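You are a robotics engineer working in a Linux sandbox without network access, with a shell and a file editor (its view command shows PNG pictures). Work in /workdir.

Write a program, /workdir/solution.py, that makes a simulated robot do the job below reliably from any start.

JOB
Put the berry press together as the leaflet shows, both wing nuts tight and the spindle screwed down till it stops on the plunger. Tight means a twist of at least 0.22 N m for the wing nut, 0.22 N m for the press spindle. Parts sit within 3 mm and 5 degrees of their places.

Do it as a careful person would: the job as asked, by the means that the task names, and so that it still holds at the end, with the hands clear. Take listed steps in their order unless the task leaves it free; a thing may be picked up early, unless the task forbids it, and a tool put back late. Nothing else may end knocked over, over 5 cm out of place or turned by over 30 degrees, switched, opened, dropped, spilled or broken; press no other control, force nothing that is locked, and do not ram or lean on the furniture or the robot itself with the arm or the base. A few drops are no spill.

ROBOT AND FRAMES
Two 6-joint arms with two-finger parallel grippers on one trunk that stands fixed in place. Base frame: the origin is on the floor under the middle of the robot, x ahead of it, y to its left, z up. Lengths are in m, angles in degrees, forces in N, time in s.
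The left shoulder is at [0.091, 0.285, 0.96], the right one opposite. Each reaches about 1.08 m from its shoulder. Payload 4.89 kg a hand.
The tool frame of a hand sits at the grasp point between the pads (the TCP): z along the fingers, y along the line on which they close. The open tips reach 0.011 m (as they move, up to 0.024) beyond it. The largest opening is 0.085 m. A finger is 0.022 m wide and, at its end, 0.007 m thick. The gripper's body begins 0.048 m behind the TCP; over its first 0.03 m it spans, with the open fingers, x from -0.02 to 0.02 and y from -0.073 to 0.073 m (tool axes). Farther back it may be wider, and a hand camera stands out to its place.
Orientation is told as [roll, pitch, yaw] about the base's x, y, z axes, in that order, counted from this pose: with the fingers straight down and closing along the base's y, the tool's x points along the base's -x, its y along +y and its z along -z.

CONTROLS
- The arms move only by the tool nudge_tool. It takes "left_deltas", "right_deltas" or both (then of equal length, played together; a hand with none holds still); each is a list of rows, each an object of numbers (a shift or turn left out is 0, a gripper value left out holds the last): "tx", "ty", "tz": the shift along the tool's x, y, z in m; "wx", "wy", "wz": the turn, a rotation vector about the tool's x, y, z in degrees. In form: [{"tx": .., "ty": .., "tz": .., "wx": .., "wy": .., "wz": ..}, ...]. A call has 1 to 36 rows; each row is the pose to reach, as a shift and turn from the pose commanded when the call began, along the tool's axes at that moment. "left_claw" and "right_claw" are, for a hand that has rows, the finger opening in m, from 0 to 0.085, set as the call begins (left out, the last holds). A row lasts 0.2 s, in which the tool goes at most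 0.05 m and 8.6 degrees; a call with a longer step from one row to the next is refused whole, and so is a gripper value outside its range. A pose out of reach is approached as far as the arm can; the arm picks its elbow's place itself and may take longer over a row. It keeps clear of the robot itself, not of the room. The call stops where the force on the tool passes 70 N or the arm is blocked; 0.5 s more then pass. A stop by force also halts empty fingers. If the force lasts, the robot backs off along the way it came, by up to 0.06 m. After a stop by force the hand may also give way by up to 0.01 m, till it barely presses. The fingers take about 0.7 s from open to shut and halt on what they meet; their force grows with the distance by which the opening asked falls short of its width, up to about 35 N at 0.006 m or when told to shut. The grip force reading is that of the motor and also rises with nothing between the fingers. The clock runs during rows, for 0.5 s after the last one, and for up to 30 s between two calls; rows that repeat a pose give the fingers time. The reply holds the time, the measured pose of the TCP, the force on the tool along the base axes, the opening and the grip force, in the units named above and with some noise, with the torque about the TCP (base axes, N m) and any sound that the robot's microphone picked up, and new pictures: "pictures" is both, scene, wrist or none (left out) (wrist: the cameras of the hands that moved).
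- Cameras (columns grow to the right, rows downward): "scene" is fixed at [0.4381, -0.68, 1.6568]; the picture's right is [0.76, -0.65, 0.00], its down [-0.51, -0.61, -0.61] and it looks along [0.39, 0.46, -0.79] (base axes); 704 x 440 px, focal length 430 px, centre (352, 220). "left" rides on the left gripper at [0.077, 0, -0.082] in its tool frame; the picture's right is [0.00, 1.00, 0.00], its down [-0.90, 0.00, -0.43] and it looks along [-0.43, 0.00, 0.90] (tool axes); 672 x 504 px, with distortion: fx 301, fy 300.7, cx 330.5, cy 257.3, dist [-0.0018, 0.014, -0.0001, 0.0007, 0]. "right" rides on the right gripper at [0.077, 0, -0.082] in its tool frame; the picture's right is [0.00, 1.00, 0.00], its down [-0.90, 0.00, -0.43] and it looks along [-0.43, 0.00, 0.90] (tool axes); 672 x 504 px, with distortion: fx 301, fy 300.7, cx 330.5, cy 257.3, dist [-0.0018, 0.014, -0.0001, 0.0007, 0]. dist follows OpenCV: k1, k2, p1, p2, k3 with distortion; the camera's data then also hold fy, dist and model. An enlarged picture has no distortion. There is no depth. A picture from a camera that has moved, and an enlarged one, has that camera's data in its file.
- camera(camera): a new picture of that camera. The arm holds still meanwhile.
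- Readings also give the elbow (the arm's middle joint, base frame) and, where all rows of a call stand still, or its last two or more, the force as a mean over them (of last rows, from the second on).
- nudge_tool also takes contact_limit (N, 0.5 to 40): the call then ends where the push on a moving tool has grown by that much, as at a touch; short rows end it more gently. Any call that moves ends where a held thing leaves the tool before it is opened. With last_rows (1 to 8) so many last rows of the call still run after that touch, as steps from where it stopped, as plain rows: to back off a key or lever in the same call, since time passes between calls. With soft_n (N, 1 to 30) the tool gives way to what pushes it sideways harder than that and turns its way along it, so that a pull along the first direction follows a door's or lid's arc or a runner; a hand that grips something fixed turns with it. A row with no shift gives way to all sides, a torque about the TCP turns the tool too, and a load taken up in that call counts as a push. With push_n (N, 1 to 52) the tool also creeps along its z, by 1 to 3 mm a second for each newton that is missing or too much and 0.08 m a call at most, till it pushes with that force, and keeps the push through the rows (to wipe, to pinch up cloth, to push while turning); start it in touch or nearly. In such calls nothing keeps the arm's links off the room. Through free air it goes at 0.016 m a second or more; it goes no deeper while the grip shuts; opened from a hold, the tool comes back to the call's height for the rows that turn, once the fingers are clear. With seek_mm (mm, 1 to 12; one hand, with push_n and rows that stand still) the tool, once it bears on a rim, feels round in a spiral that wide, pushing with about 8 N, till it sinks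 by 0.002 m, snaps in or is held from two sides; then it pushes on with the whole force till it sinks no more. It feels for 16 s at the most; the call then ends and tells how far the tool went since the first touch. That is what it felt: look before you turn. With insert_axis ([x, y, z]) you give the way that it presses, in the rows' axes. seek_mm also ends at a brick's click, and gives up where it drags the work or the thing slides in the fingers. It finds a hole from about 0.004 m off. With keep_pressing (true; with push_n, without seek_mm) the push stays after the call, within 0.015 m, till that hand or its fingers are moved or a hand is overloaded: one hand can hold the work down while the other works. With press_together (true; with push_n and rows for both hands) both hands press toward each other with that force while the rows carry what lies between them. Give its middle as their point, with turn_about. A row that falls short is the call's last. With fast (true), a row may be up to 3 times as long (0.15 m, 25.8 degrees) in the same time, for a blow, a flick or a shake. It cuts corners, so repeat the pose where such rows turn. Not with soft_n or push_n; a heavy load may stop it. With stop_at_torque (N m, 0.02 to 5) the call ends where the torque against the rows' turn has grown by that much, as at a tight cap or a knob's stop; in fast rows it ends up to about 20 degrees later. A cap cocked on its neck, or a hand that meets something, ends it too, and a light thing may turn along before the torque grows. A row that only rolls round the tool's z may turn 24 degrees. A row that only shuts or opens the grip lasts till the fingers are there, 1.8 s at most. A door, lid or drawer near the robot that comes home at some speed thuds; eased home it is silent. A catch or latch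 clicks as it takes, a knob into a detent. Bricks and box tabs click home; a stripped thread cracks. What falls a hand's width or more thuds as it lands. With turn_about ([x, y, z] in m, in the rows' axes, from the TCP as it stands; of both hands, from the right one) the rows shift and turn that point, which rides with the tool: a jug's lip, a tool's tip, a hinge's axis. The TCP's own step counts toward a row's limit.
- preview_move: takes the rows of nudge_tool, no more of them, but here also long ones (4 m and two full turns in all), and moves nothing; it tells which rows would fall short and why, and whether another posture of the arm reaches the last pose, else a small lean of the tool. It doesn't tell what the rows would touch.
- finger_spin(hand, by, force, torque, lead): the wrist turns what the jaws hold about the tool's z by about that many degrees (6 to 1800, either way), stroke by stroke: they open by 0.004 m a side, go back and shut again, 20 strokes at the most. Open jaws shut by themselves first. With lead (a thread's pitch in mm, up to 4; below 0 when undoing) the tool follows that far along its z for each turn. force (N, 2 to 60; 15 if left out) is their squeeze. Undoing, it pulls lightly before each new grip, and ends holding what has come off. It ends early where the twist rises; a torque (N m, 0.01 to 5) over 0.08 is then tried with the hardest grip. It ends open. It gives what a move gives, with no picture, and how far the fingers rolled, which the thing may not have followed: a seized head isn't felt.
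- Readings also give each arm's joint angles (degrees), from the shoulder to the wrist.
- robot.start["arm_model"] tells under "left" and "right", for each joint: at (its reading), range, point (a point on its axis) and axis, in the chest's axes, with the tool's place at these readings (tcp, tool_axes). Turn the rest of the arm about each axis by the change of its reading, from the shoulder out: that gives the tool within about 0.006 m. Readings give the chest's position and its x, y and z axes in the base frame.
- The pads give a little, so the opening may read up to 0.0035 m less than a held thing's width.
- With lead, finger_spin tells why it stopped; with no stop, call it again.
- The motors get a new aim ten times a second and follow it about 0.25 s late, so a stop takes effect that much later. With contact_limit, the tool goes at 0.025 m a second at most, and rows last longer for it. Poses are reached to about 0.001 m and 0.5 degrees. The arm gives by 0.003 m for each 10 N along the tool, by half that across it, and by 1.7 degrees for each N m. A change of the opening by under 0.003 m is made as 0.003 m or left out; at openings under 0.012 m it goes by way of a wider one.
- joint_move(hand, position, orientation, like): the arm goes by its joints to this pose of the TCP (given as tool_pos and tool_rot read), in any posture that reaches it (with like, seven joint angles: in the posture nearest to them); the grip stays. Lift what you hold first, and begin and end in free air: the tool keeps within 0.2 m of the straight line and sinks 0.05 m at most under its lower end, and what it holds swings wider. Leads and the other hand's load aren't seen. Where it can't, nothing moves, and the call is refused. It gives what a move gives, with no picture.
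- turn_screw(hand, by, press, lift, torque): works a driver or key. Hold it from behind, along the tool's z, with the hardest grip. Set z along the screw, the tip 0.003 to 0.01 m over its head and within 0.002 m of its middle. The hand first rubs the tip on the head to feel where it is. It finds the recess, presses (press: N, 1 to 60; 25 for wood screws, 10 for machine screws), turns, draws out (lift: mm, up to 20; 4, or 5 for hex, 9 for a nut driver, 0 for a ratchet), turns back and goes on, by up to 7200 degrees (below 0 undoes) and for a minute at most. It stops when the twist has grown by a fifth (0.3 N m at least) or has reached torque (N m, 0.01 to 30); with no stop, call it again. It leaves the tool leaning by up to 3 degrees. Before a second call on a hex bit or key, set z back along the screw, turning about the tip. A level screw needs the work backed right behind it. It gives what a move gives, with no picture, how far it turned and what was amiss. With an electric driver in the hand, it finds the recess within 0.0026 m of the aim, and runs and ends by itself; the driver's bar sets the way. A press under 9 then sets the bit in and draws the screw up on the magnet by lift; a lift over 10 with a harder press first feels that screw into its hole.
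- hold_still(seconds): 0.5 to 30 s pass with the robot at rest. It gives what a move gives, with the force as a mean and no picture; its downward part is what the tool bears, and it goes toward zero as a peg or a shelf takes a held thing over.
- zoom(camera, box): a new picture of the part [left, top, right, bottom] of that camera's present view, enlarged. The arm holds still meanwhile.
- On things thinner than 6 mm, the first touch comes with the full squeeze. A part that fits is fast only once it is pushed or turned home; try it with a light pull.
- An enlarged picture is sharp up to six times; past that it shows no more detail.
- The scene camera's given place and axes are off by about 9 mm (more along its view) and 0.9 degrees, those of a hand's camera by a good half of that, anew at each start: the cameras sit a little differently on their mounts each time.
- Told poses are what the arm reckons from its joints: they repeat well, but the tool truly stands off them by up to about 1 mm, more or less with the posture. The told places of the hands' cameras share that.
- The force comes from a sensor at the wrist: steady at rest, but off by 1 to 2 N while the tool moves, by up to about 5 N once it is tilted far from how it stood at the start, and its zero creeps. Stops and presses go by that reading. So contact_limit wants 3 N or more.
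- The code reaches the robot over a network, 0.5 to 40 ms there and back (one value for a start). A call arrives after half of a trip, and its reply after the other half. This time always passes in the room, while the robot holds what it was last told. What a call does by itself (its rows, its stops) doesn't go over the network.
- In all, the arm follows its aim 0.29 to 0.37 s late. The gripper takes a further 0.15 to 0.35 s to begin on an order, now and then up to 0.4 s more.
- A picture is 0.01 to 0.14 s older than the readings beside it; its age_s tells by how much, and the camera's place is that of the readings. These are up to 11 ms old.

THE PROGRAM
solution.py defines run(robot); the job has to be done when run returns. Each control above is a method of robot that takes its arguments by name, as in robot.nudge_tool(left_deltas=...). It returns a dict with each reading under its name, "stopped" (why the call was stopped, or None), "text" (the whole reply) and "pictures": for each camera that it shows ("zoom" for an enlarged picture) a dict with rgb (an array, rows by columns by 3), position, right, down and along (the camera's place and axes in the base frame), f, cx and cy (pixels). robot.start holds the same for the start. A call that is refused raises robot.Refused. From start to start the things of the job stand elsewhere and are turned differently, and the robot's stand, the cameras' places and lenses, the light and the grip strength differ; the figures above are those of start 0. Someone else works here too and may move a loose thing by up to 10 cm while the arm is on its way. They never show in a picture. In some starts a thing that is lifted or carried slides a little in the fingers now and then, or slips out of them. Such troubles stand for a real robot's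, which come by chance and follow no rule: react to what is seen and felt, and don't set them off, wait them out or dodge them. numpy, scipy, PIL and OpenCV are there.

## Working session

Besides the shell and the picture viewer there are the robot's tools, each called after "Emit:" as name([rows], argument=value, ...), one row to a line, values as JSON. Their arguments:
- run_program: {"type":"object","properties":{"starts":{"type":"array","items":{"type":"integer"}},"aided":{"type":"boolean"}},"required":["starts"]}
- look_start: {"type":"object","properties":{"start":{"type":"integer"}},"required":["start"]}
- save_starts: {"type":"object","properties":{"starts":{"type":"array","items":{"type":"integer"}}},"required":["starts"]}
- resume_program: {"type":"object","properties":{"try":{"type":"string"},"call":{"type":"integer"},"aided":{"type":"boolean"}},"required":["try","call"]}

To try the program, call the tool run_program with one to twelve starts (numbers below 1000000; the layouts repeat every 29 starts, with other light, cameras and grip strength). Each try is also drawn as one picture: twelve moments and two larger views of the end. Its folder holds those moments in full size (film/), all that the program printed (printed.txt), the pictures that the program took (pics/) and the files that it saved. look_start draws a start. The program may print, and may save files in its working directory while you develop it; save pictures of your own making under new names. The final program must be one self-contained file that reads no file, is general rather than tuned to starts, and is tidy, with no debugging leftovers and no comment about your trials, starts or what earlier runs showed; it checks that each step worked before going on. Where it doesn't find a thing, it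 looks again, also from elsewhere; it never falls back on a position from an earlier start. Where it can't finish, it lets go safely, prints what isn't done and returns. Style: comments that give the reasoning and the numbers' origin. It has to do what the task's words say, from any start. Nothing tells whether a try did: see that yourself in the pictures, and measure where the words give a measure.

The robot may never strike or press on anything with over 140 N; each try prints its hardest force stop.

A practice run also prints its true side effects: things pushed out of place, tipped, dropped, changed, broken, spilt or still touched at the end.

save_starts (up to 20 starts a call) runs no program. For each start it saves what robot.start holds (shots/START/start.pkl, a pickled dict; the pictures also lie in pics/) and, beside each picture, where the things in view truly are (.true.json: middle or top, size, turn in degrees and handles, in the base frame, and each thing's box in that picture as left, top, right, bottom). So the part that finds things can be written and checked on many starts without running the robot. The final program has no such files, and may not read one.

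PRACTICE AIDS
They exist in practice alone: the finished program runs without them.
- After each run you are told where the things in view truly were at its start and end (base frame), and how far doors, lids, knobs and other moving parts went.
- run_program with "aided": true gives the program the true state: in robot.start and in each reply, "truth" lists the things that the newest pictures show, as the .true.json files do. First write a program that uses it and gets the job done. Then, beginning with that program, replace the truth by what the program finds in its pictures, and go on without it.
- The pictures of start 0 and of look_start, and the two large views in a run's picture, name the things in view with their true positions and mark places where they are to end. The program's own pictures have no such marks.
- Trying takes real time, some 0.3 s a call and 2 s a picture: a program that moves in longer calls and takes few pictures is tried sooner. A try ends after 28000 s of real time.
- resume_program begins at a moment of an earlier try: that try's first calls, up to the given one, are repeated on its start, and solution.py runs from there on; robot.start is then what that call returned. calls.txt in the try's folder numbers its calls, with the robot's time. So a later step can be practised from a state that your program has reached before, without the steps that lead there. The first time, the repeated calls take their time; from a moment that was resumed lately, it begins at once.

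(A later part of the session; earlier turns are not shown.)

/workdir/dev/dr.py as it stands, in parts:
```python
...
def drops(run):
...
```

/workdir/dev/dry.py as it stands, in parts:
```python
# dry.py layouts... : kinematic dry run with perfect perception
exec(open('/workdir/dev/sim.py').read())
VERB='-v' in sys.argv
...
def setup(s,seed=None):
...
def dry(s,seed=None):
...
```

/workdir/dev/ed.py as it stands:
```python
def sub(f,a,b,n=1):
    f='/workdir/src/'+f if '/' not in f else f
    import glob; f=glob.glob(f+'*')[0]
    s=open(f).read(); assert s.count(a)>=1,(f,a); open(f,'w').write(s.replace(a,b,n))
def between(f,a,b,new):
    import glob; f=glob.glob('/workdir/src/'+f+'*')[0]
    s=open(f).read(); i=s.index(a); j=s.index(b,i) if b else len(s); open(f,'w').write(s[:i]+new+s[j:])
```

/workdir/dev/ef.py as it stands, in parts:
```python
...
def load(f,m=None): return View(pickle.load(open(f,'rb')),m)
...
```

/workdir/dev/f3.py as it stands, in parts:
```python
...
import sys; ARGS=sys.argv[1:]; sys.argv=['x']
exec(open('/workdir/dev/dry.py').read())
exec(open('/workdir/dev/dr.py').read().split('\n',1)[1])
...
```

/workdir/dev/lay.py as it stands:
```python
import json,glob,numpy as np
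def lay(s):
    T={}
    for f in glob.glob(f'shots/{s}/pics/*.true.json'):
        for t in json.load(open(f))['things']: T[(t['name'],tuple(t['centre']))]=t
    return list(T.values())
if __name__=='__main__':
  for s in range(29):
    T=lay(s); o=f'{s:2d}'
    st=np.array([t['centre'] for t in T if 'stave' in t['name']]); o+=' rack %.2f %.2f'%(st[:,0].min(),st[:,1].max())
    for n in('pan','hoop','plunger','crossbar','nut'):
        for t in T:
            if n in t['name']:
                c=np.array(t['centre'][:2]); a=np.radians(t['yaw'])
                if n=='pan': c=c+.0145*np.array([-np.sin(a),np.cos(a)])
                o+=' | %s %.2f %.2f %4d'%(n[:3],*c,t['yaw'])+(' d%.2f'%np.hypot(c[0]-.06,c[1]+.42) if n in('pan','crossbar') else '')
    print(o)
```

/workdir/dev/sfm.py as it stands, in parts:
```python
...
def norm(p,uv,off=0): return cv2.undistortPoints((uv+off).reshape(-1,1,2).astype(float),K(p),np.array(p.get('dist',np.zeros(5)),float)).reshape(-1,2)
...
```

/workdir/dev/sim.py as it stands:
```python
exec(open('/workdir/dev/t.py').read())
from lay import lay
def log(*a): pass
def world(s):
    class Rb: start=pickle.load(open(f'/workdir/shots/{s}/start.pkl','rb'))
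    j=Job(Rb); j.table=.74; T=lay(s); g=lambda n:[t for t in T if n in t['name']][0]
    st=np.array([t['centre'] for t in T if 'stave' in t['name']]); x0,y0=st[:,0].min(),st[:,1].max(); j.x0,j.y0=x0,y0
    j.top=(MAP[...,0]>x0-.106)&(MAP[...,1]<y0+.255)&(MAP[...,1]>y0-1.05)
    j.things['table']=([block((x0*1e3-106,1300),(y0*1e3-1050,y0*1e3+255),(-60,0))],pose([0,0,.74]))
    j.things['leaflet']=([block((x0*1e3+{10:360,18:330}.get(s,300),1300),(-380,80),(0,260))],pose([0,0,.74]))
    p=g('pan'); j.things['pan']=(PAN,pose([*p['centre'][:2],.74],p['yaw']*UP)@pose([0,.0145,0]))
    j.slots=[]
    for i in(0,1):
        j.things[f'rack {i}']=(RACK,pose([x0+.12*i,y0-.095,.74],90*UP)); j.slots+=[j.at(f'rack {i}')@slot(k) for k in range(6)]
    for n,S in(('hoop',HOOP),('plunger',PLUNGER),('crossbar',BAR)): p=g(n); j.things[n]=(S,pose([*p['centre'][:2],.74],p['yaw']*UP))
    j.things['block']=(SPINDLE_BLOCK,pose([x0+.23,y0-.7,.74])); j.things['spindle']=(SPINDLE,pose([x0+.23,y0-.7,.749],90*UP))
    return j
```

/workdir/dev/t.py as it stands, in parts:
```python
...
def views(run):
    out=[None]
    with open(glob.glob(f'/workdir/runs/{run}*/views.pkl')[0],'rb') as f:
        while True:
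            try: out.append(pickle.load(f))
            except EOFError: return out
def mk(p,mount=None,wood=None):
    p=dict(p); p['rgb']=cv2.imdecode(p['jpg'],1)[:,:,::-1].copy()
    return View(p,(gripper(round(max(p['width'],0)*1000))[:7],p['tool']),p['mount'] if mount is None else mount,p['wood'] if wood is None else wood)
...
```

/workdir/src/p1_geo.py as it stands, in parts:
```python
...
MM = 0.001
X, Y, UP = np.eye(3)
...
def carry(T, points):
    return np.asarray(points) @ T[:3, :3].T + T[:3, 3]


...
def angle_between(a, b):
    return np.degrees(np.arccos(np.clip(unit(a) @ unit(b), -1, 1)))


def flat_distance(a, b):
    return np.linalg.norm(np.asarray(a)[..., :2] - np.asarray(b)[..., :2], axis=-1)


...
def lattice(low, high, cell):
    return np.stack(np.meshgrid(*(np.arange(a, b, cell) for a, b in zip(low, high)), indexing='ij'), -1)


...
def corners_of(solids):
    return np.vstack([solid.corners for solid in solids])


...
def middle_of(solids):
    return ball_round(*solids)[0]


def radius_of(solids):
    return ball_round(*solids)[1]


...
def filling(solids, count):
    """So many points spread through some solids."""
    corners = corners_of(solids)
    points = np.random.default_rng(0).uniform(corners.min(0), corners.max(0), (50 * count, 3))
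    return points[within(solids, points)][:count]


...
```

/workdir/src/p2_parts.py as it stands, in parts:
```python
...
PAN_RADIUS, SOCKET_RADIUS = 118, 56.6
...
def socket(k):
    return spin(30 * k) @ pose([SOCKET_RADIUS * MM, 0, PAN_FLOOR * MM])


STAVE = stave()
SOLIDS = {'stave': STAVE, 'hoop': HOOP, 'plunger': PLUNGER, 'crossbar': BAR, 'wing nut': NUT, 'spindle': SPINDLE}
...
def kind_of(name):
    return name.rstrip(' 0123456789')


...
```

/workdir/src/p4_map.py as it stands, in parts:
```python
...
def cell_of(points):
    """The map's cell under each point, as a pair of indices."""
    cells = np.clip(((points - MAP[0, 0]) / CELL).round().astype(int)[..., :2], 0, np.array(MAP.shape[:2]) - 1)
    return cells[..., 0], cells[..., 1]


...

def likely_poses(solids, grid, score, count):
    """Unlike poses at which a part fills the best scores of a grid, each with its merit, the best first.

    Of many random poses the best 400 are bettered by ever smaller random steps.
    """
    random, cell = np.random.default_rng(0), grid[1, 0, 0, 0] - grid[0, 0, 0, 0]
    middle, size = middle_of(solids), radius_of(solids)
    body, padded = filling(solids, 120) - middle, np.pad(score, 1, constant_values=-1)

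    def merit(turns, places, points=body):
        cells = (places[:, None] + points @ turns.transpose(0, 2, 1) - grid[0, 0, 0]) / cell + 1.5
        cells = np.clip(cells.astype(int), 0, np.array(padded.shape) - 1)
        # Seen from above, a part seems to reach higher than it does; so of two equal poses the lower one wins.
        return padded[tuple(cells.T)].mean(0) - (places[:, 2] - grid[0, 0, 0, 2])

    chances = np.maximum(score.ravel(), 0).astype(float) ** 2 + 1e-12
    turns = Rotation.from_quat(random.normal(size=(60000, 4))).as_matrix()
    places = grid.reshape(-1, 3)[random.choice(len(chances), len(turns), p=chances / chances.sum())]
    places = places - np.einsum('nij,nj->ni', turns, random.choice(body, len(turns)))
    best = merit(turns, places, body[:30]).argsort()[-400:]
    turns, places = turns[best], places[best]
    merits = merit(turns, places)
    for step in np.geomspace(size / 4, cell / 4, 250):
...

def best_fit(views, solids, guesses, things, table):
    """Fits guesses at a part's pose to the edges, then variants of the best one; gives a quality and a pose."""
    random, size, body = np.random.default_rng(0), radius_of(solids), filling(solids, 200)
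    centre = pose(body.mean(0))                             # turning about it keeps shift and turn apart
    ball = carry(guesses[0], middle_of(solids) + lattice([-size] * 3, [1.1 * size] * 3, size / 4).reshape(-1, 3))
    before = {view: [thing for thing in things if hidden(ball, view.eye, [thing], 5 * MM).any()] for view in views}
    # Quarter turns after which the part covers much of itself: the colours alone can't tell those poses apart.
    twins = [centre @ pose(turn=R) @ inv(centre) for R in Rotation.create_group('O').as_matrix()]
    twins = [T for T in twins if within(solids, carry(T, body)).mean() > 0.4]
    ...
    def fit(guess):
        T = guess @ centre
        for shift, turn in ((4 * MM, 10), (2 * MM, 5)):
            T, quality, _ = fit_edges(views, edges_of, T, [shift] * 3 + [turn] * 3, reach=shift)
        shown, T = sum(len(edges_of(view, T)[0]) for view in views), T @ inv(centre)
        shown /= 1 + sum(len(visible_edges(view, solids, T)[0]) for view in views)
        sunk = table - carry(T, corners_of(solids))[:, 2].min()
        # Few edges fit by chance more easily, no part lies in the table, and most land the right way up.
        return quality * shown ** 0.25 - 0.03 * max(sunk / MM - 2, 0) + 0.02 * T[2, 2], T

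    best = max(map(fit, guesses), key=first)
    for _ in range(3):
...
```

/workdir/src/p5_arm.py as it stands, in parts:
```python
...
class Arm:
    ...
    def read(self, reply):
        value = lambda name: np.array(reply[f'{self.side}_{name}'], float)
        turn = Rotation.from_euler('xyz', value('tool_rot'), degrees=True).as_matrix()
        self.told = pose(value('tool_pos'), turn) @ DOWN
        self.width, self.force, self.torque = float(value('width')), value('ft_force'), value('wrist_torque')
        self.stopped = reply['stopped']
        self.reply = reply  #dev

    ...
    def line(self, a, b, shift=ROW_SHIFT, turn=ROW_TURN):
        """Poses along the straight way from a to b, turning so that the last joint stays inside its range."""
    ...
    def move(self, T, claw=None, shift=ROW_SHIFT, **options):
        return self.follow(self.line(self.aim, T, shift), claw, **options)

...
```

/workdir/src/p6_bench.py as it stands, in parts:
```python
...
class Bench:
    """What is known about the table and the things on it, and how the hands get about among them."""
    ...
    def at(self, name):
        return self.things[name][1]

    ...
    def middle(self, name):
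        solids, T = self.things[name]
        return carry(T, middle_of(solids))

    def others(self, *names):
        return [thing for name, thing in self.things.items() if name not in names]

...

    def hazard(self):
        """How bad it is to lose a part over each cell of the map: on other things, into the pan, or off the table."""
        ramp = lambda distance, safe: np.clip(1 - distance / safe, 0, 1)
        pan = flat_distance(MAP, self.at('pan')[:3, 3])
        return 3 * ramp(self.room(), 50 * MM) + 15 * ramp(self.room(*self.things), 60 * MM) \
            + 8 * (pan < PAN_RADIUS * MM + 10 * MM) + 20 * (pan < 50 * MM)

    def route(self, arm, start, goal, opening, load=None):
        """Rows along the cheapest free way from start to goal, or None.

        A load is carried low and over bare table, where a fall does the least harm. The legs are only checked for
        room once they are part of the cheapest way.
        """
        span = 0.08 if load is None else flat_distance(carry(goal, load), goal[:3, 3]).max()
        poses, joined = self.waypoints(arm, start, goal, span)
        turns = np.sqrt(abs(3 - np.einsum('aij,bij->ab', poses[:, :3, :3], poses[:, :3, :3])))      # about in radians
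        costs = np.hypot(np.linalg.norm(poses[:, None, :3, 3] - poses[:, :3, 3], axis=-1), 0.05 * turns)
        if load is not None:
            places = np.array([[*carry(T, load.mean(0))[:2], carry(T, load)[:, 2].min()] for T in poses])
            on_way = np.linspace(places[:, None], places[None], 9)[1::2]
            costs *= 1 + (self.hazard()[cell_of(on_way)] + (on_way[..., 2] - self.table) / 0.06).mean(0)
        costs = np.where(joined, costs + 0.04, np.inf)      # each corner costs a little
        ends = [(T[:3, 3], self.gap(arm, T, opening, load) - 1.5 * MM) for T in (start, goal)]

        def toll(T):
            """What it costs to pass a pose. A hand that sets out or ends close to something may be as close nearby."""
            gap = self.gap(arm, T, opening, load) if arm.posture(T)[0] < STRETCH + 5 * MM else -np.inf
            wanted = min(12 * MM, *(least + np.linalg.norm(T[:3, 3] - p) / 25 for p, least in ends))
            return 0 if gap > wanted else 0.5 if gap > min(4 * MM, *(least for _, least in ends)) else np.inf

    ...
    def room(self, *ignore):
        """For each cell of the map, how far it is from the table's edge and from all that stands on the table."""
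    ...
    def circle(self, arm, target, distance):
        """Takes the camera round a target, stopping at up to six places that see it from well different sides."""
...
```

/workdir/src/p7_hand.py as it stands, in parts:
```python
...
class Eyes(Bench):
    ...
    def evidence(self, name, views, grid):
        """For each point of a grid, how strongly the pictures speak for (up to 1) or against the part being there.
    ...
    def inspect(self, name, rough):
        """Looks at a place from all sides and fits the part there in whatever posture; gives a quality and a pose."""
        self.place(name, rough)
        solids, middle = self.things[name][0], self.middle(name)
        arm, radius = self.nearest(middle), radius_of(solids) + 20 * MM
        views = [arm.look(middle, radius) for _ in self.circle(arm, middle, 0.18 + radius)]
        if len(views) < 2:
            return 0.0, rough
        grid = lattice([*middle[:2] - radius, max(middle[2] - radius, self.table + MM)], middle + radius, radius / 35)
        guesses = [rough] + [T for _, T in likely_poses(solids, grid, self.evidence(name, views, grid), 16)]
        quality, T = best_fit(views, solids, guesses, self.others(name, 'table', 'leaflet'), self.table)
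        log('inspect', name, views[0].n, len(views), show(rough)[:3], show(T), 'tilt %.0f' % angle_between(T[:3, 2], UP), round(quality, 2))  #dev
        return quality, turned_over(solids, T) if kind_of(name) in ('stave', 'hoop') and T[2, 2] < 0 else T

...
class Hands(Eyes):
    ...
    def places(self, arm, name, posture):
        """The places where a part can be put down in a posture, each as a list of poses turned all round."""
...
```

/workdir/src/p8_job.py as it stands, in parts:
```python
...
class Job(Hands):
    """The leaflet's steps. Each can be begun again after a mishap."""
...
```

```bash
cd /workdir; cat dev/dr.py | head -50; ls runs/*/drops.pkl; for r in 030_start9 032_start54 035_start71 032_start42; do echo == $r; grep -E "^(STEP|inspect|MISHAP)" runs/$r/log.txt | grep -B1 -A1 "^inspect" | cut -c1-170 | head -24; done
```

```text
exec(open('/workdir/dev/t.py').read())
def drops(run):
    out=[]
    with open(f'/workdir/runs/{run}/drops.pkl','rb') as f:
        while True:
            try: r=pickle.load(f)
            except EOFError: return out
            def mks(d): s=Solid.__new__(Solid); s.__dict__.update(d); return s
            r['things']={n:([mks(d) for d in s],T) for n,(s,T) in r['things'].items()}; out.append(r)
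runs/027_start11/drops.pkl
runs/027_start3/drops.pkl
runs/027_start4/drops.pkl
runs/027_start5/drops.pkl
== 030_start9
MISHAP the wing nut could not be lifted
inspect wing nut 0 92 5 [ 633.5 -302.1  751.1] [ 633.2 -304.1  749.7   70.7  -83.3 -100.2] tilt 90 0.66
inspect wing nut 0 105 5 [ 637.4 -299.9  751.2] [ 636.4 -305.2  749.2   72.3  -79.8  -97.6] tilt 90 0.67
inspect wing nut 0 120 5 [ 635.4 -302.6  751.5] [ 636.1 -305.2  749.4   72.8  -79.3  -97.1] tilt 90 0.6
MISHAP the wing nut is not in the fingers
inspect wing nut 0 133 6 [ 651.6 -359.   751.7] [ 649.8 -358.8  754.9  117.1   29.7   17. ] tilt 120 0.74
inspect wing nut 0 147 6 [ 666.7 -288.   753. ] [ 665.  -287.4  749.2    2.9  113.6 -110.7] tilt 89 0.65
inspect wing nut 0 163 6 [ 654.2 -275.7  752.3] [ 657.8 -274.3  749.3   10.9  115.9 -114.8] tilt 90 0.6
inspect wing nut 0 178 6 [ 656.4 -276.7  756.2] [ 658.2 -274.3  749.4   89.9   -8.3   17.9] tilt 90 0.66
inspect wing nut 0 194 6 [ 656.6 -275.7  755.4] [ 658.9 -274.3  749.2   11.   115.9 -114.8] tilt 90 0.6
== 032_start54
MISHAP the second wing nut 1 call 624 the wing nut could not be lifted 
inspect wing nut 1 169 6 [1049.6  130.1  748.9] [1049.7  129.3  748.9  -57.9  -76.7   56.1] tilt 91 0.63
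MISHAP the second wing nut 2 call 672 the wing nut is not in the fingers 
inspect wing nut 1 185 6 [1077.5  100.8  754.2] [1080.1  109.3  748.6   89.    28.8   53.6] tilt 89 0.74
MISHAP the second wing nut 3 call 708 the wing nut lies where no hand can take it 
inspect wing nut 1 200 6 [1078.5  105.6  755.4] [1080.2  109.3  748.6  -31.7   96.9  -85.4] tilt 89 0.71
MISHAP the second wing nut 4 call 741 the wing nut lies where no hand can take it 
inspect wing nut 1 217 6 [1079.4  106.4  754.5] [1080.2  109.3  748.6   89.2   28.9   53.5] tilt 89 0.71
MISHAP the second wing nut 5 call 777 the wing nut lies where no hand can take it 
inspect wing nut 1 232 6 [1079.5  106.   755.2] [1080.2  109.3  748.7  -31.1   96.5  -85.5] tilt 89 0.67
MISHAP the second wing nut 6 call 810 the wing nut lies where no hand can take it 
inspect wing nut 1 247 6 [1080.   106.9  754.8] [1080.   109.2  748.9   89.1   28.8   53.8] tilt 89 0.72
MISHAP the second wing nut 7 call 843 the wing nut lies where no hand can take it 
inspect wing nut 1 264 6 [1079.   105.6  755.3] [1080.2  109.3  748.5   89.2   28.9   53.6] tilt 89 0.65
MISHAP the second wing nut 8 call 879 the wing nut lies where no hand can take it 
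inspect wing nut 1 279 6 [1079.   105.8  755.4] [1080.3  109.2  748.6  -31.4   97.   -85.2] tilt 89 0.7
MISHAP the second wing nut 9 call 912 the wing nut lies where no hand can take it 
inspect wing nut 1 294 6 [1080.   106.   752.8] [1080.1  109.3  748.8  -31.3   97.   -85. ] tilt 89 0.64
MISHAP the second wing nut 10 call 945 the wing nut lies where no hand can take it 
inspect wing nut 1 311 6 [1079.4  106.9  755. ] [1080.1  109.4  748.8  -31.4   96.9  -85.3] tilt 89 0.73
MISHAP the second wing nut 11 call 981 the wing nut lies where no hand can take it 
== 035_start71
MISHAP the first wing nut 0 call 405 the wing nut could not be lifted 
inspect wing nut 0 135 6 [878.4 368.4 752.1] [879.2 366.9 748.   15.2 106.3  98.1] tilt 90 0.57
inspect wing nut 0 151 6 [ 669.7 -250.2  746.3] [ 670.5 -250.5  740.2    0.4    0.3   59.3] tilt 1 0.59
STEP 17 call 683 real 1600
inspect wing nut 1 186 6 [1059.5  158.   752.3] [1055.3  158.8  748.2  -14.6  105.8  -98.9] tilt 89 0.61
inspect wing nut 1 199 6 [836.3 416.6 753.9] [838.1 419.4 747.9  90.9  12.6  37.9] tilt 90 0.63
inspect wing nut 1 215 6 [ 672.  -249.5  746.9] [ 670.5 -251.2  740.7   -0.3    1.1   89.6] tilt 1 0.53
STEP 18 call 989 real 2480
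== 032_start42
MISHAP the first wing nut 0 call 383 the wing nut is no longer there 
inspect wing nut 0 150 6 [ 674.4 -342.3  768.4] [ 674.5 -342.1  763.3    5.3 -179.9   -0.3] tilt 180 0.66
inspect wing nut 0 166 6 [ 672.1 -347.7  768.6] [ 671.2 -350.2  763.1    5.5 -179.8   -0.7] tilt 180 0.53
inspect wing nut 0 182 6 [ 668.4 -347.8  769. ] [ 670.8 -350.4  763.3    5.7 -179.8   -0.2] tilt 180 0.6
inspect wing nut 0 198 6 [ 667.8 -346.9  769.1] [ 670.8 -349.7  763.   179.6    4.5   -0.2] tilt 180 0.58
inspect wing nut 0 214 6 [ 671.4 -349.7  769.2] [ 670.3 -350.   763.     4.3 -179.8   -0.5] tilt 180 0.61
inspect wing nut 0 230 6 [ 667.8 -347.4  767.9] [ 670.7 -349.9  763.     4.2 -179.7   -0. ] tilt 180 0.53
inspect wing nut 0 246 6 [ 671.2 -348.5  769.1] [ 670.7 -349.8  763.1    3.2 -179.6    0.7] tilt 179 0.51
MISHAP the first wing nut 1 call 723 the wing nut could not be brought to hand 
inspect wing nut 0 265 6 [ 667.6 -346.8  767.6] [ 670.6 -349.6  763.1 -179.8   -3.8    0.2] tilt 180 0.59
inspect wing nut 0 281 6 [ 671.2 -349.5  768.8] [ 670.2 -350.5  763.3    2.5 -179.8   -0.1] tilt 180 0.52
inspect wing nut 0 297 6 [ 672.  -349.3  769. ] [ 671.3 -350.2  763.     1.9 -179.9   -0.2] tilt 180 0.57
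inspect wing nut 0 313 6 [ 661.8 -351.3  758.7] [ 671.2 -349.4  763.3 -179.7   -1.2    0.3] tilt 180 0.6
inspect wing nut 0 329 6 [ 661.3 -352.3  758.3] [ 670.6 -350.1  763.2 -179.8   -0.9    0. ] tilt 180 0.66
inspect wing nut 0 345 6 [ 671.3 -349.8  768.9] [ 670.6 -349.8  763.1    0.3 -179.9   -0. ] tilt 180 0.6
inspect wing nut 0 361 6 [ 669.1 -348.8  769.4] [ 671.1 -349.9  763.2  180.    -0.2   -0.4] tilt 180 0.62
inspect wing nut 0 377 6 [ 670.7 -349.4  769. ] [ 670.6 -349.6  763.1    1.2  180.    -0.5] tilt 180 0.53
MISHAP the first wing nut 2 call 1058 the wing nut could not be lifted 
inspect wing nut 0 393 6 [ 672.7 -347.3  767.9] [ 671.3 -348.8  763.   175.7   37.1    0.1] tilt 180 0.55
inspect wing nut 0 409 6 [ 667.  -348.   768.6] [ 670.4 -350.2  763.1  179.6   -9.6    0.1] tilt 180 0.64
inspect wing nut 0 425 6 [ 667.3 -346.3  767.5] [ 670.7 -349.6  763.   179.6   -9.8   -0.3] tilt 180 0.61
inspect wing nut 0 441 6 [ 661.3 -352.1  758.6] [ 670.7 -350.   763.4  179.5  -10.3    0.1] tilt 180 0.58
inspect wing nut 0 457 6 [ 673.4 -352.3  766.9] [ 671.5 -349.8  763.   -11.  -179.4    0.1] tilt 180 0.58
inspect wing nut 0 473 6 [ 667.2 -346.8  768.3] [ 670.4 -349.6  763.   -12.2 -179.5   -0. ] tilt 180 0.53
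```

```bash
cd /workdir; cat > dev/x_sup.py <<'E'
exec(open('/workdir/dev/dr.py').read())
def log(*a): pass
def job(r):
    j=Job.__new__(Job); j.things=dict(r['things']); j.table=r['table']; j.top=r['top']; j.fallen={}; return j
def fit(j,name,V,middle,extra=()):
    solids=SOLIDS[kind_of(name)]; radius=radius_of(solids)+20*MM
    grid=lattice([*middle[:2]-radius,max(middle[2]-radius,j.table+MM)],middle+radius,radius/35)
    g=list(extra)+[T for _,T in likely_poses(solids,grid,j.evidence(name,V,grid),8)]
    q,T=best_fit(V,solids,g,j.others(name,'table','leaflet'),j.table)
    s=j.evidence(name,V,carry(T,filling(solids,200))[None,None])
    return q,T,s
for run in sys.argv[1:]:
    P=views(run)
    for i,r in enumerate(drops(run)):
        if 'truth' not in r or len(r['close'])<2: print(run,i,r['name'],'no truth'); continue
        j=job(r); name=r['name']; V=[mk(P[n]) for n in r['close']]; c=np.array(r['truth']['centre']); t=time.time()
        q,T,s=fit(j,name,V,c)
        print(run,i,name,len(V),'q %.2f sup %.2f pos %.2f off %.0f'%(q,s.mean(),(s>0).mean(),1e3*np.linalg.norm(carry(T,middle_of(SOLIDS[kind_of(name)]))-c)),'r_pan %.0f z %.0f tilt %.0f'%(1e3*flat_distance(c,j.at('pan')[:3,3]),1e3*(c[2]-j.table),angle_between(T[:3,2],UP)),'fell %.0f from %.0f'%(1e3*flat_distance(c,carry(r['G'],middle_of(SOLIDS[kind_of(name)]))),1e3*(r['G'][2,3]-j.table)),'%.0fs'%(time.time()-t),flush=True)
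        if i==2:
            j.things[name]=(STAVE,T); V=[mk(P[n]) for n in r['close']]
            for k in (3,5,8,10):
                G=j.at('pan')@socket(k); q,T,s=fit(j,'stave 99',V,carry(G,middle_of(STAVE)),[G]); print('   NEG',k,'q %.2f sup %.2f pos %.2f'%(q,s.mean(),(s>0).mean()),flush=True)
E
export OMP_NUM_THREADS=1; timeout 560 python dev/x_sup.py 027_start3 027_start4 > /tmp/a1 2>&1 & timeout 560 python dev/x_sup.py 027_start5 027_start11 > /tmp/a2 2>&1; wait; cat /tmp/a1 /tmp/a2
```

```text
027_start3 0 wing nut 0 no truth
027_start3 1 wing nut 1 no truth
027_start3 2 stave 4 6 q 0.84 sup 0.80 pos 0.95 off 2 r_pan 87 z 89 tilt 1 fell 1 from 79 15s
   NEG 3 q 0.99 sup -0.00 pos 0.00
   NEG 5 q 0.55 sup -0.71 pos 0.00
   NEG 8 q 0.87 sup -0.00 pos 0.00
   NEG 10 q 1.01 sup -0.01 pos 0.00
027_start3 3 stave 6 6 q 0.83 sup 0.75 pos 0.98 off 1 r_pan 142 z 49 tilt 0 fell 1 from 70 12s
027_start3 4 stave 5 6 q 0.81 sup 0.76 pos 0.99 off 2 r_pan 276 z 37 tilt 90 fell 29 from 29 10s
027_start3 5 stave 7 6 q 0.63 sup 0.50 pos 0.94 off 3 r_pan 94 z 50 tilt 90 fell 63 from 69 13s
027_start3 6 spindle no truth
027_start3 7 plunger 6 q 0.52 sup 0.06 pos 0.46 off 1 r_pan 328 z 31 tilt 103 fell 98 from 140 20s
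027_start3 8 hoop 6 q 0.89 sup 0.79 pos 0.95 off 1 r_pan 138 z 45 tilt 35 fell 18 from 126 22s
027_start3 9 crossbar 6 q 0.71 sup 0.67 pos 0.86 off 2 r_pan 241 z 12 tilt 1 fell 69 from 165 19s
027_start4 0 wing nut 0 no truth
027_start4 1 wing nut 1 no truth
027_start4 2 stave 6 6 q 0.47 sup 0.79 pos 0.95 off 9 r_pan 216 z 6 tilt 92 fell 155 from 78 19s
   NEG 3 q 0.02 sup -0.06 pos 0.00
   NEG 5 q 0.02 sup -0.06 pos 0.00
   NEG 8 q 0.02 sup -0.06 pos 0.00
   NEG 10 q 0.02 sup -0.06 pos 0.00
027_start4 3 stave 4 6 q 0.87 sup 0.92 pos 1.00 off 1 r_pan 156 z 11 tilt 90 fell 80 from 73 12s
027_start4 4 stave 7 6 q 0.96 sup 0.58 pos 0.94 off 0 r_pan 334 z 76 tilt 0 fell 3 from 40 13s
027_start4 5 stave 5 6 q 0.95 sup 0.96 pos 0.97 off 0 r_pan 153 z 35 tilt 51 fell 57 from 77 15s
027_start4 6 spindle no truth
027_start4 7 hoop 6 q 0.88 sup 0.80 pos 0.96 off 2 r_pan 260 z 7 tilt 0 fell 5 from 129 16s
027_start4 8 crossbar 6 q 0.76 sup 0.55 pos 0.88 off 11 r_pan 237 z 25 tilt 179 fell 50 from 221 10s
027_start5 0 wing nut 0 no truth
027_start5 1 stave 4 6 q 0.61 sup 0.88 pos 1.00 off 2 r_pan 173 z 6 tilt 90 fell 130 from 71 11s
027_start5 2 stave 6 6 q 0.65 sup 0.88 pos 0.99 off 1 r_pan 195 z 50 tilt 0 fell 1 from 55 13s
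   NEG 3 q 0.02 sup -0.06 pos 0.00
   NEG 5 q 0.93 sup -0.09 pos 0.00
   NEG 8 q 0.81 sup -0.01 pos 0.00
   NEG 10 q 0.02 sup -0.06 pos 0.00
027_start5 3 stave 5 6 q 0.97 sup 0.96 pos 1.00 off 1 r_pan 339 z 50 tilt 0 fell 1 from 26 13s
027_start5 4 stave 7 6 q 0.70 sup 0.50 pos 0.88 off 2 r_pan 125 z 6 tilt 89 fell 66 from 46 15s
027_start5 5 spindle no truth
027_start5 6 plunger 6 q 0.57 sup 0.74 pos 0.98 off 2 r_pan 220 z 32 tilt 103 fell 167 from 134 15s
027_start5 7 crossbar 6 q 0.53 sup 0.47 pos 0.75 off 2 r_pan 324 z 15 tilt 88 fell 60 from 225 8s
027_start11 0 wing nut 0 no truth
027_start11 1 wing nut 1 no truth
027_start11 2 stave 4 6 q 0.96 sup 0.88 pos 1.00 off 1 r_pan 91 z 90 tilt 0 fell 1 from 61 17s
   NEG 3 q 0.53 sup -0.28 pos 0.06
   NEG 5 q 0.88 sup -0.01 pos 0.00
   NEG 8 q 1.01 sup -0.02 pos 0.00
   NEG 10 q 1.01 sup -0.04 pos 0.00
027_start11 3 stave 6 6 q 0.81 sup 0.49 pos 0.92 off 1 r_pan 150 z 40 tilt 47 fell 39 from 29 11s
027_start11 4 stave 5 6 q 0.83 sup 1.00 pos 1.00 off 0 r_pan 244 z 6 tilt 90 fell 55 from 59 10s
027_start11 5 stave 7 6 q 0.65 sup 0.63 pos 0.99 off 2 r_pan 85 z 46 tilt 90 fell 68 from 71 11s
027_start11 6 spindle no truth
027_start11 7 plunger 6 q 0.75 sup 0.66 pos 0.88 off 2 r_pan 294 z 66 tilt 12 fell 7 from 36 12s
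027_start11 8 crossbar 6 q 0.72 sup 0.30 pos 0.82 off 1 r_pan 260 z 19 tilt 28 fell 7 from 59 21s
```

```bash
cd /workdir; cp -r src src_b6; cat > /tmp/e.py <<'E'
exec(open('/workdir/dev/ed.py').read())
# colour backing
sub('p4','''def likely_poses(solids, grid, score, count):''','''def score_at(grid, score):
    """A function that gives the score of a grid at any points; outside the grid it is -1."""
    cell, padded = grid[1, 0, 0, 0] - grid[0, 0, 0, 0], np.pad(score, 1, constant_values=-1)
    last = np.array(padded.shape) - 1
    return lambda points: padded[tuple(np.clip(((points - grid[0, 0, 0]) / cell + 1.5).astype(int), 0, last).T)].T


def likely_poses(solids, grid, score, count):''')
sub('p4','''    body, padded = filling(solids, 120) - middle, np.pad(score, 1, constant_values=-1)

    def merit(turns, places, points=body):
        cells = (places[:, None] + points @ turns.transpose(0, 2, 1) - grid[0, 0, 0]) / cell + 1.5
        cells = np.clip(cells.astype(int), 0, np.array(padded.shape) - 1)
        # Seen from above, a part seems to reach higher than it does; so of two equal poses the lower one wins.
        return padded[tuple(cells.T)].mean(0) - (places[:, 2] - grid[0, 0, 0, 2])
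''','''    body, votes = filling(solids, 120) - middle, score_at(grid, score)

    def merit(turns, places, points=body):
        # Seen from above, a part seems to reach higher than it does; so of two equal poses the lower one wins.
        return votes(places[:, None] + points @ turns.transpose(0, 2, 1)).mean(1) - (places[:, 2] - grid[0, 0, 0, 2])
''')
sub('p4','def best_fit(views, solids, guesses, things, table):','def best_fit(views, solids, guesses, votes, things, table):')
sub('p4','''        sunk = table - carry(T, corners_of(solids))[:, 2].min()
''','''        sunk = table - carry(T, corners_of(solids))[:, 2].min()
        # The edges of a like part that is known already fit too, but the colours only speak for what is new: for
        # half or more of a true find, and for next to nothing of a false one.
        quality *= min((votes(carry(T, body)) > 0).mean() / 0.3, 1)
''')
sub('p7','''        guesses = [rough] + [T for _, T in likely_poses(solids, grid, self.evidence(name, views, grid), 16)]
        quality, T = best_fit(views, solids, guesses, self.others(name, 'table', 'leaflet'), self.table)
''','''        score, things = self.evidence(name, views, grid), self.others(name, 'table', 'leaflet')
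        guesses = [rough] + [T for _, T in likely_poses(solids, grid, score, 16)]
        quality, T = best_fit(views, solids, guesses, score_at(grid, score), things, self.table)
''')
# hazard
between('p6','    def hazard(self):','    def route(','''    def hazard(self, places):
        """How bad it is to lose a part from each place: onto other things, into the pan, or off the table.

        A stave topples some 70 mm aside, and bounces on by about the height that it fell from.
        """
        ramp = lambda distance, safe: np.clip(1 - distance / safe, 0, 1)
        cells, height = cell_of(places), places[..., 2] - self.table
        pan, scatter = flat_distance(places, self.at('pan')[:3, 3]), 70 * MM + height.clip(0, 0.12)
        return height / 0.06 + 3 * ramp(self.room()[cells], 50 * MM) + 25 * ramp(self.room(*self.things)[cells], scatter) \\
            + 8 * (pan < PAN_RADIUS * MM + 10 * MM) + 20 * (pan < 50 * MM)

''')
sub('p6','''            on_way = np.linspace(places[:, None], places[None], 9)[1::2]
            costs *= 1 + (self.hazard()[cell_of(on_way)] + (on_way[..., 2] - self.table) / 0.06).mean(0)
''','''            costs *= 1 + self.hazard(np.linspace(places[:, None], places[None], 15)[1::2]).mean(0)
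''')
sub('p6',"        return height / 0.06 + 3 * ramp(self.room()[cells], 50 * MM) + 25 * ramp(self.room(*self.things)[cells], scatter) \\\n            + 8","        room, edge = self.room()[cells], self.room(*self.things)[cells]\n        return height / 0.06 + 3 * ramp(room, 50 * MM) + 25 * ramp(edge, scatter) \\\n            + 8")
E
python /tmp/e.py
cat > dev/x_hz.py <<'E'
# expected harm along the carries
import sys
SRC=sys.argv[1]
s=open('/workdir/dev/dry.py').read().replace("exec(open('/workdir/dev/sim.py').read())","exec(open('/workdir/dev/sim.py').read().replace(\"exec(open('/workdir/dev/t.py').read())\",\"exec(open('/workdir/dev/t.py').read().replace('/src/','/'+SRC+'/'))\"))")
exec(s)
R0=Bench.route; LOG=[]
def route(self,arm,start,goal,opening,load=None):
    t=time.time(); rows=R0(self,arm,start,goal,opening,load)
    if load is not None and rows:
        P=np.array([[*carry(T,load.mean(0))[:2],carry(T,load)[:,2].min()] for T in [start]+rows]); P=np.linspace(P[:-1],P[1:],5,endpoint=False).transpose(1,0,2).reshape(-1,3)
        L=np.r_[np.linalg.norm(np.diff(P,axis=0),axis=1),0]; h=P[:,2]-self.table; d=self.room(*self.things)[cell_of(P)]; r=flat_distance(P,self.at('pan')[:3,3])
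        off=np.where(d<=0,1,.5*np.clip(1-d/(.07+h.clip(0,.12)),0,1)); pan=(r<.118)
        LOG.append((self.move.name,L.sum(),(L*off).sum(),(L*pan).sum(),(L*h).sum(),time.time()-t,P))
    return rows
Bench.route=route
for a in sys.argv[2:]:
    LOG.clear(); j=dry(int(a)); pickle.dump((LOG,[carry(T,s.corners) for n,(S,T) in setup(int(a)).things.items() for s in S],j.at('pan')),open(f'/tmp/hz_{SRC}_{a}.pkl','wb'))
    for g,sel in (('staves',lambda n:'stave' in n),('rest',lambda n:'stave' not in n)):
        A=np.array([l[1:6] for l in LOG if sel(l[0])]); t=A.sum(0)
        print('   ',SRC,g,len(A),'len %.2f off %.1f%% pan %.1f%% h %.0f plan %.0fs max %.1f'%(t[0],100*t[1]/t[0],100*t[2]/t[0],1e3*t[3]/t[0],t[4],A[:,4].max()),flush=True)
E
export OMP_NUM_THREADS=1; timeout 570 python dev/x_hz.py src_b6 28 0 7 14 > /tmp/a1 2>&1 & timeout 570 python dev/x_hz.py src 28 0 7 14 > /tmp/a2 2>&1; wait; cat /tmp/a1 /tmp/a2
```

```text
28 None ok ++++++++++++-+rh rp rc lw44/15 rw18/0 lw44/20 rw18/0 rs {'rows': 2165.5, 'calls': 247} 27s
    src_b6 staves 14 len 5.50 off 8.6% pan 18.4% h 67 plan 10s max 1.8
    src_b6 rest 8 len 3.67 off 7.2% pan 18.9% h 116 plan 6s max 1.6
0 None ok +++++++++-+-+-+-+-+rh rp rc l~20 lw44/15 rw18/0 rw44/0 rw44/15 rw18/0 rs {'rows': 2964.0, 'calls': 332} 37s
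    src_b6 staves 19 len 5.70 off 8.5% pan 25.9% h 72 plan 11s max 1.6
    src_b6 rest 9 len 5.31 off 8.6% pan 16.6% h 133 plan 11s max 7.8
7 None ok ++++++++++++-+rh rp rc l~20 lw44/15 rw18/15 rw18/0 lw44/15 rw44/15 rw18/0 rs {'rows': 2499.5, 'calls': 291} 37s
    src_b6 staves 14 len 5.51 off 3.8% pan 27.8% h 85 plan 13s max 3.9
    src_b6 rest 10 len 5.49 off 11.7% pan 13.9% h 136 plan 8s max 3.1
14 None ok +++++++++++++rh rp rc rw44/20 rw18/0 l~12 lw44/15 rw18/0 rs {'rows': 2274.5, 'calls': 251} 31s
    src_b6 staves 13 len 6.02 off 6.5% pan 19.1% h 73 plan 11s max 2.6
    src_b6 rest 8 len 4.10 off 8.9% pan 12.1% h 106 plan 7s max 2.0
28 None ok ++++++++++++-+rh rp rc lw44/15 rw18/0 lw44/20 rw18/0 rs {'rows': 2213.5, 'calls': 249} 27s
    src staves 14 len 6.10 off 2.7% pan 14.2% h 63 plan 10s max 2.3
    src rest 8 len 3.95 off 2.5% pan 15.3% h 113 plan 6s max 2.1
0 None ok +++++++++-+-+-+-+-+rh rp rc l~20 lw44/15 rw18/0 rw44/0 rw44/15 rw18/0 rs {'rows': 2998.0, 'calls': 332} 36s
    src staves 19 len 5.76 off 7.1% pan 27.0% h 66 plan 13s max 2.0
    src rest 9 len 5.84 off 3.1% pan 11.6% h 125 plan 8s max 5.3
7 None ok ++++++++++++-+rh rp rc l~20 lw44/15 rw18/15 rw18/0 lw44/15 rw44/15 rw18/0 rs {'rows': 2537.0, 'calls': 290} 38s
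    src staves 14 len 5.64 off 0.9% pan 28.4% h 84 plan 11s max 2.8
    src rest 10 len 6.13 off 3.1% pan 14.2% h 115 plan 12s max 5.5
14 None ok +++++++++++++rh rp rc rw44/20 rw18/0 l~12 lw44/15 rw18/0 rs {'rows': 2293.0, 'calls': 252} 31s
    src staves 13 len 5.40 off 1.6% pan 27.6% h 73 plan 11s max 1.8
    src rest 8 len 4.48 off 1.6% pan 13.1% h 105 plan 8s max 2.5
```

```bash
cd /workdir; cat > dev/hzp.py <<'E'
import pickle,numpy as np,cv2,sys
rows=[]
for src in sys.argv[1].split(','):
    row=[]
    for a in sys.argv[2:]:
        LOG,C,pan=pickle.load(open(f'/tmp/hz_{src}_{a}.pkl','rb')); im=np.full((520,760,3),255,'u1')
        px=lambda P:np.c_[(0.42-P[:,1])*900,(1.08-P[:,0])*900].round().astype('i4')
        for c in C: cv2.polylines(im,[cv2.convexHull(px(c))],True,(170,170,170),1)
        cv2.circle(im,tuple(int(k) for k in px(pan[:3,3][None])[0]),int(118*.9),(0,0,0),1)
        for l in LOG:
            P=l[6]; u=px(P)
            for p,q,h in zip(u,u[1:],P[:,2]-.74):
                if 'stave' in l[0]: cv2.line(im,tuple(map(int,p)),tuple(map(int,q)),(0,int(max(0,200-h*1500)),int(min(255,h*1700))),1)
                else: cv2.line(im,tuple(map(int,p)),tuple(map(int,q)),(255,int(max(0,200-h*900)),0),1)
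        row.append(im)
    rows.append(np.hstack(row))
cv2.imwrite('/workdir/v/a.png',np.vstack(rows))
E
python dev/hzp.py src_b6,src 28 0
```

```text
(no output)
```

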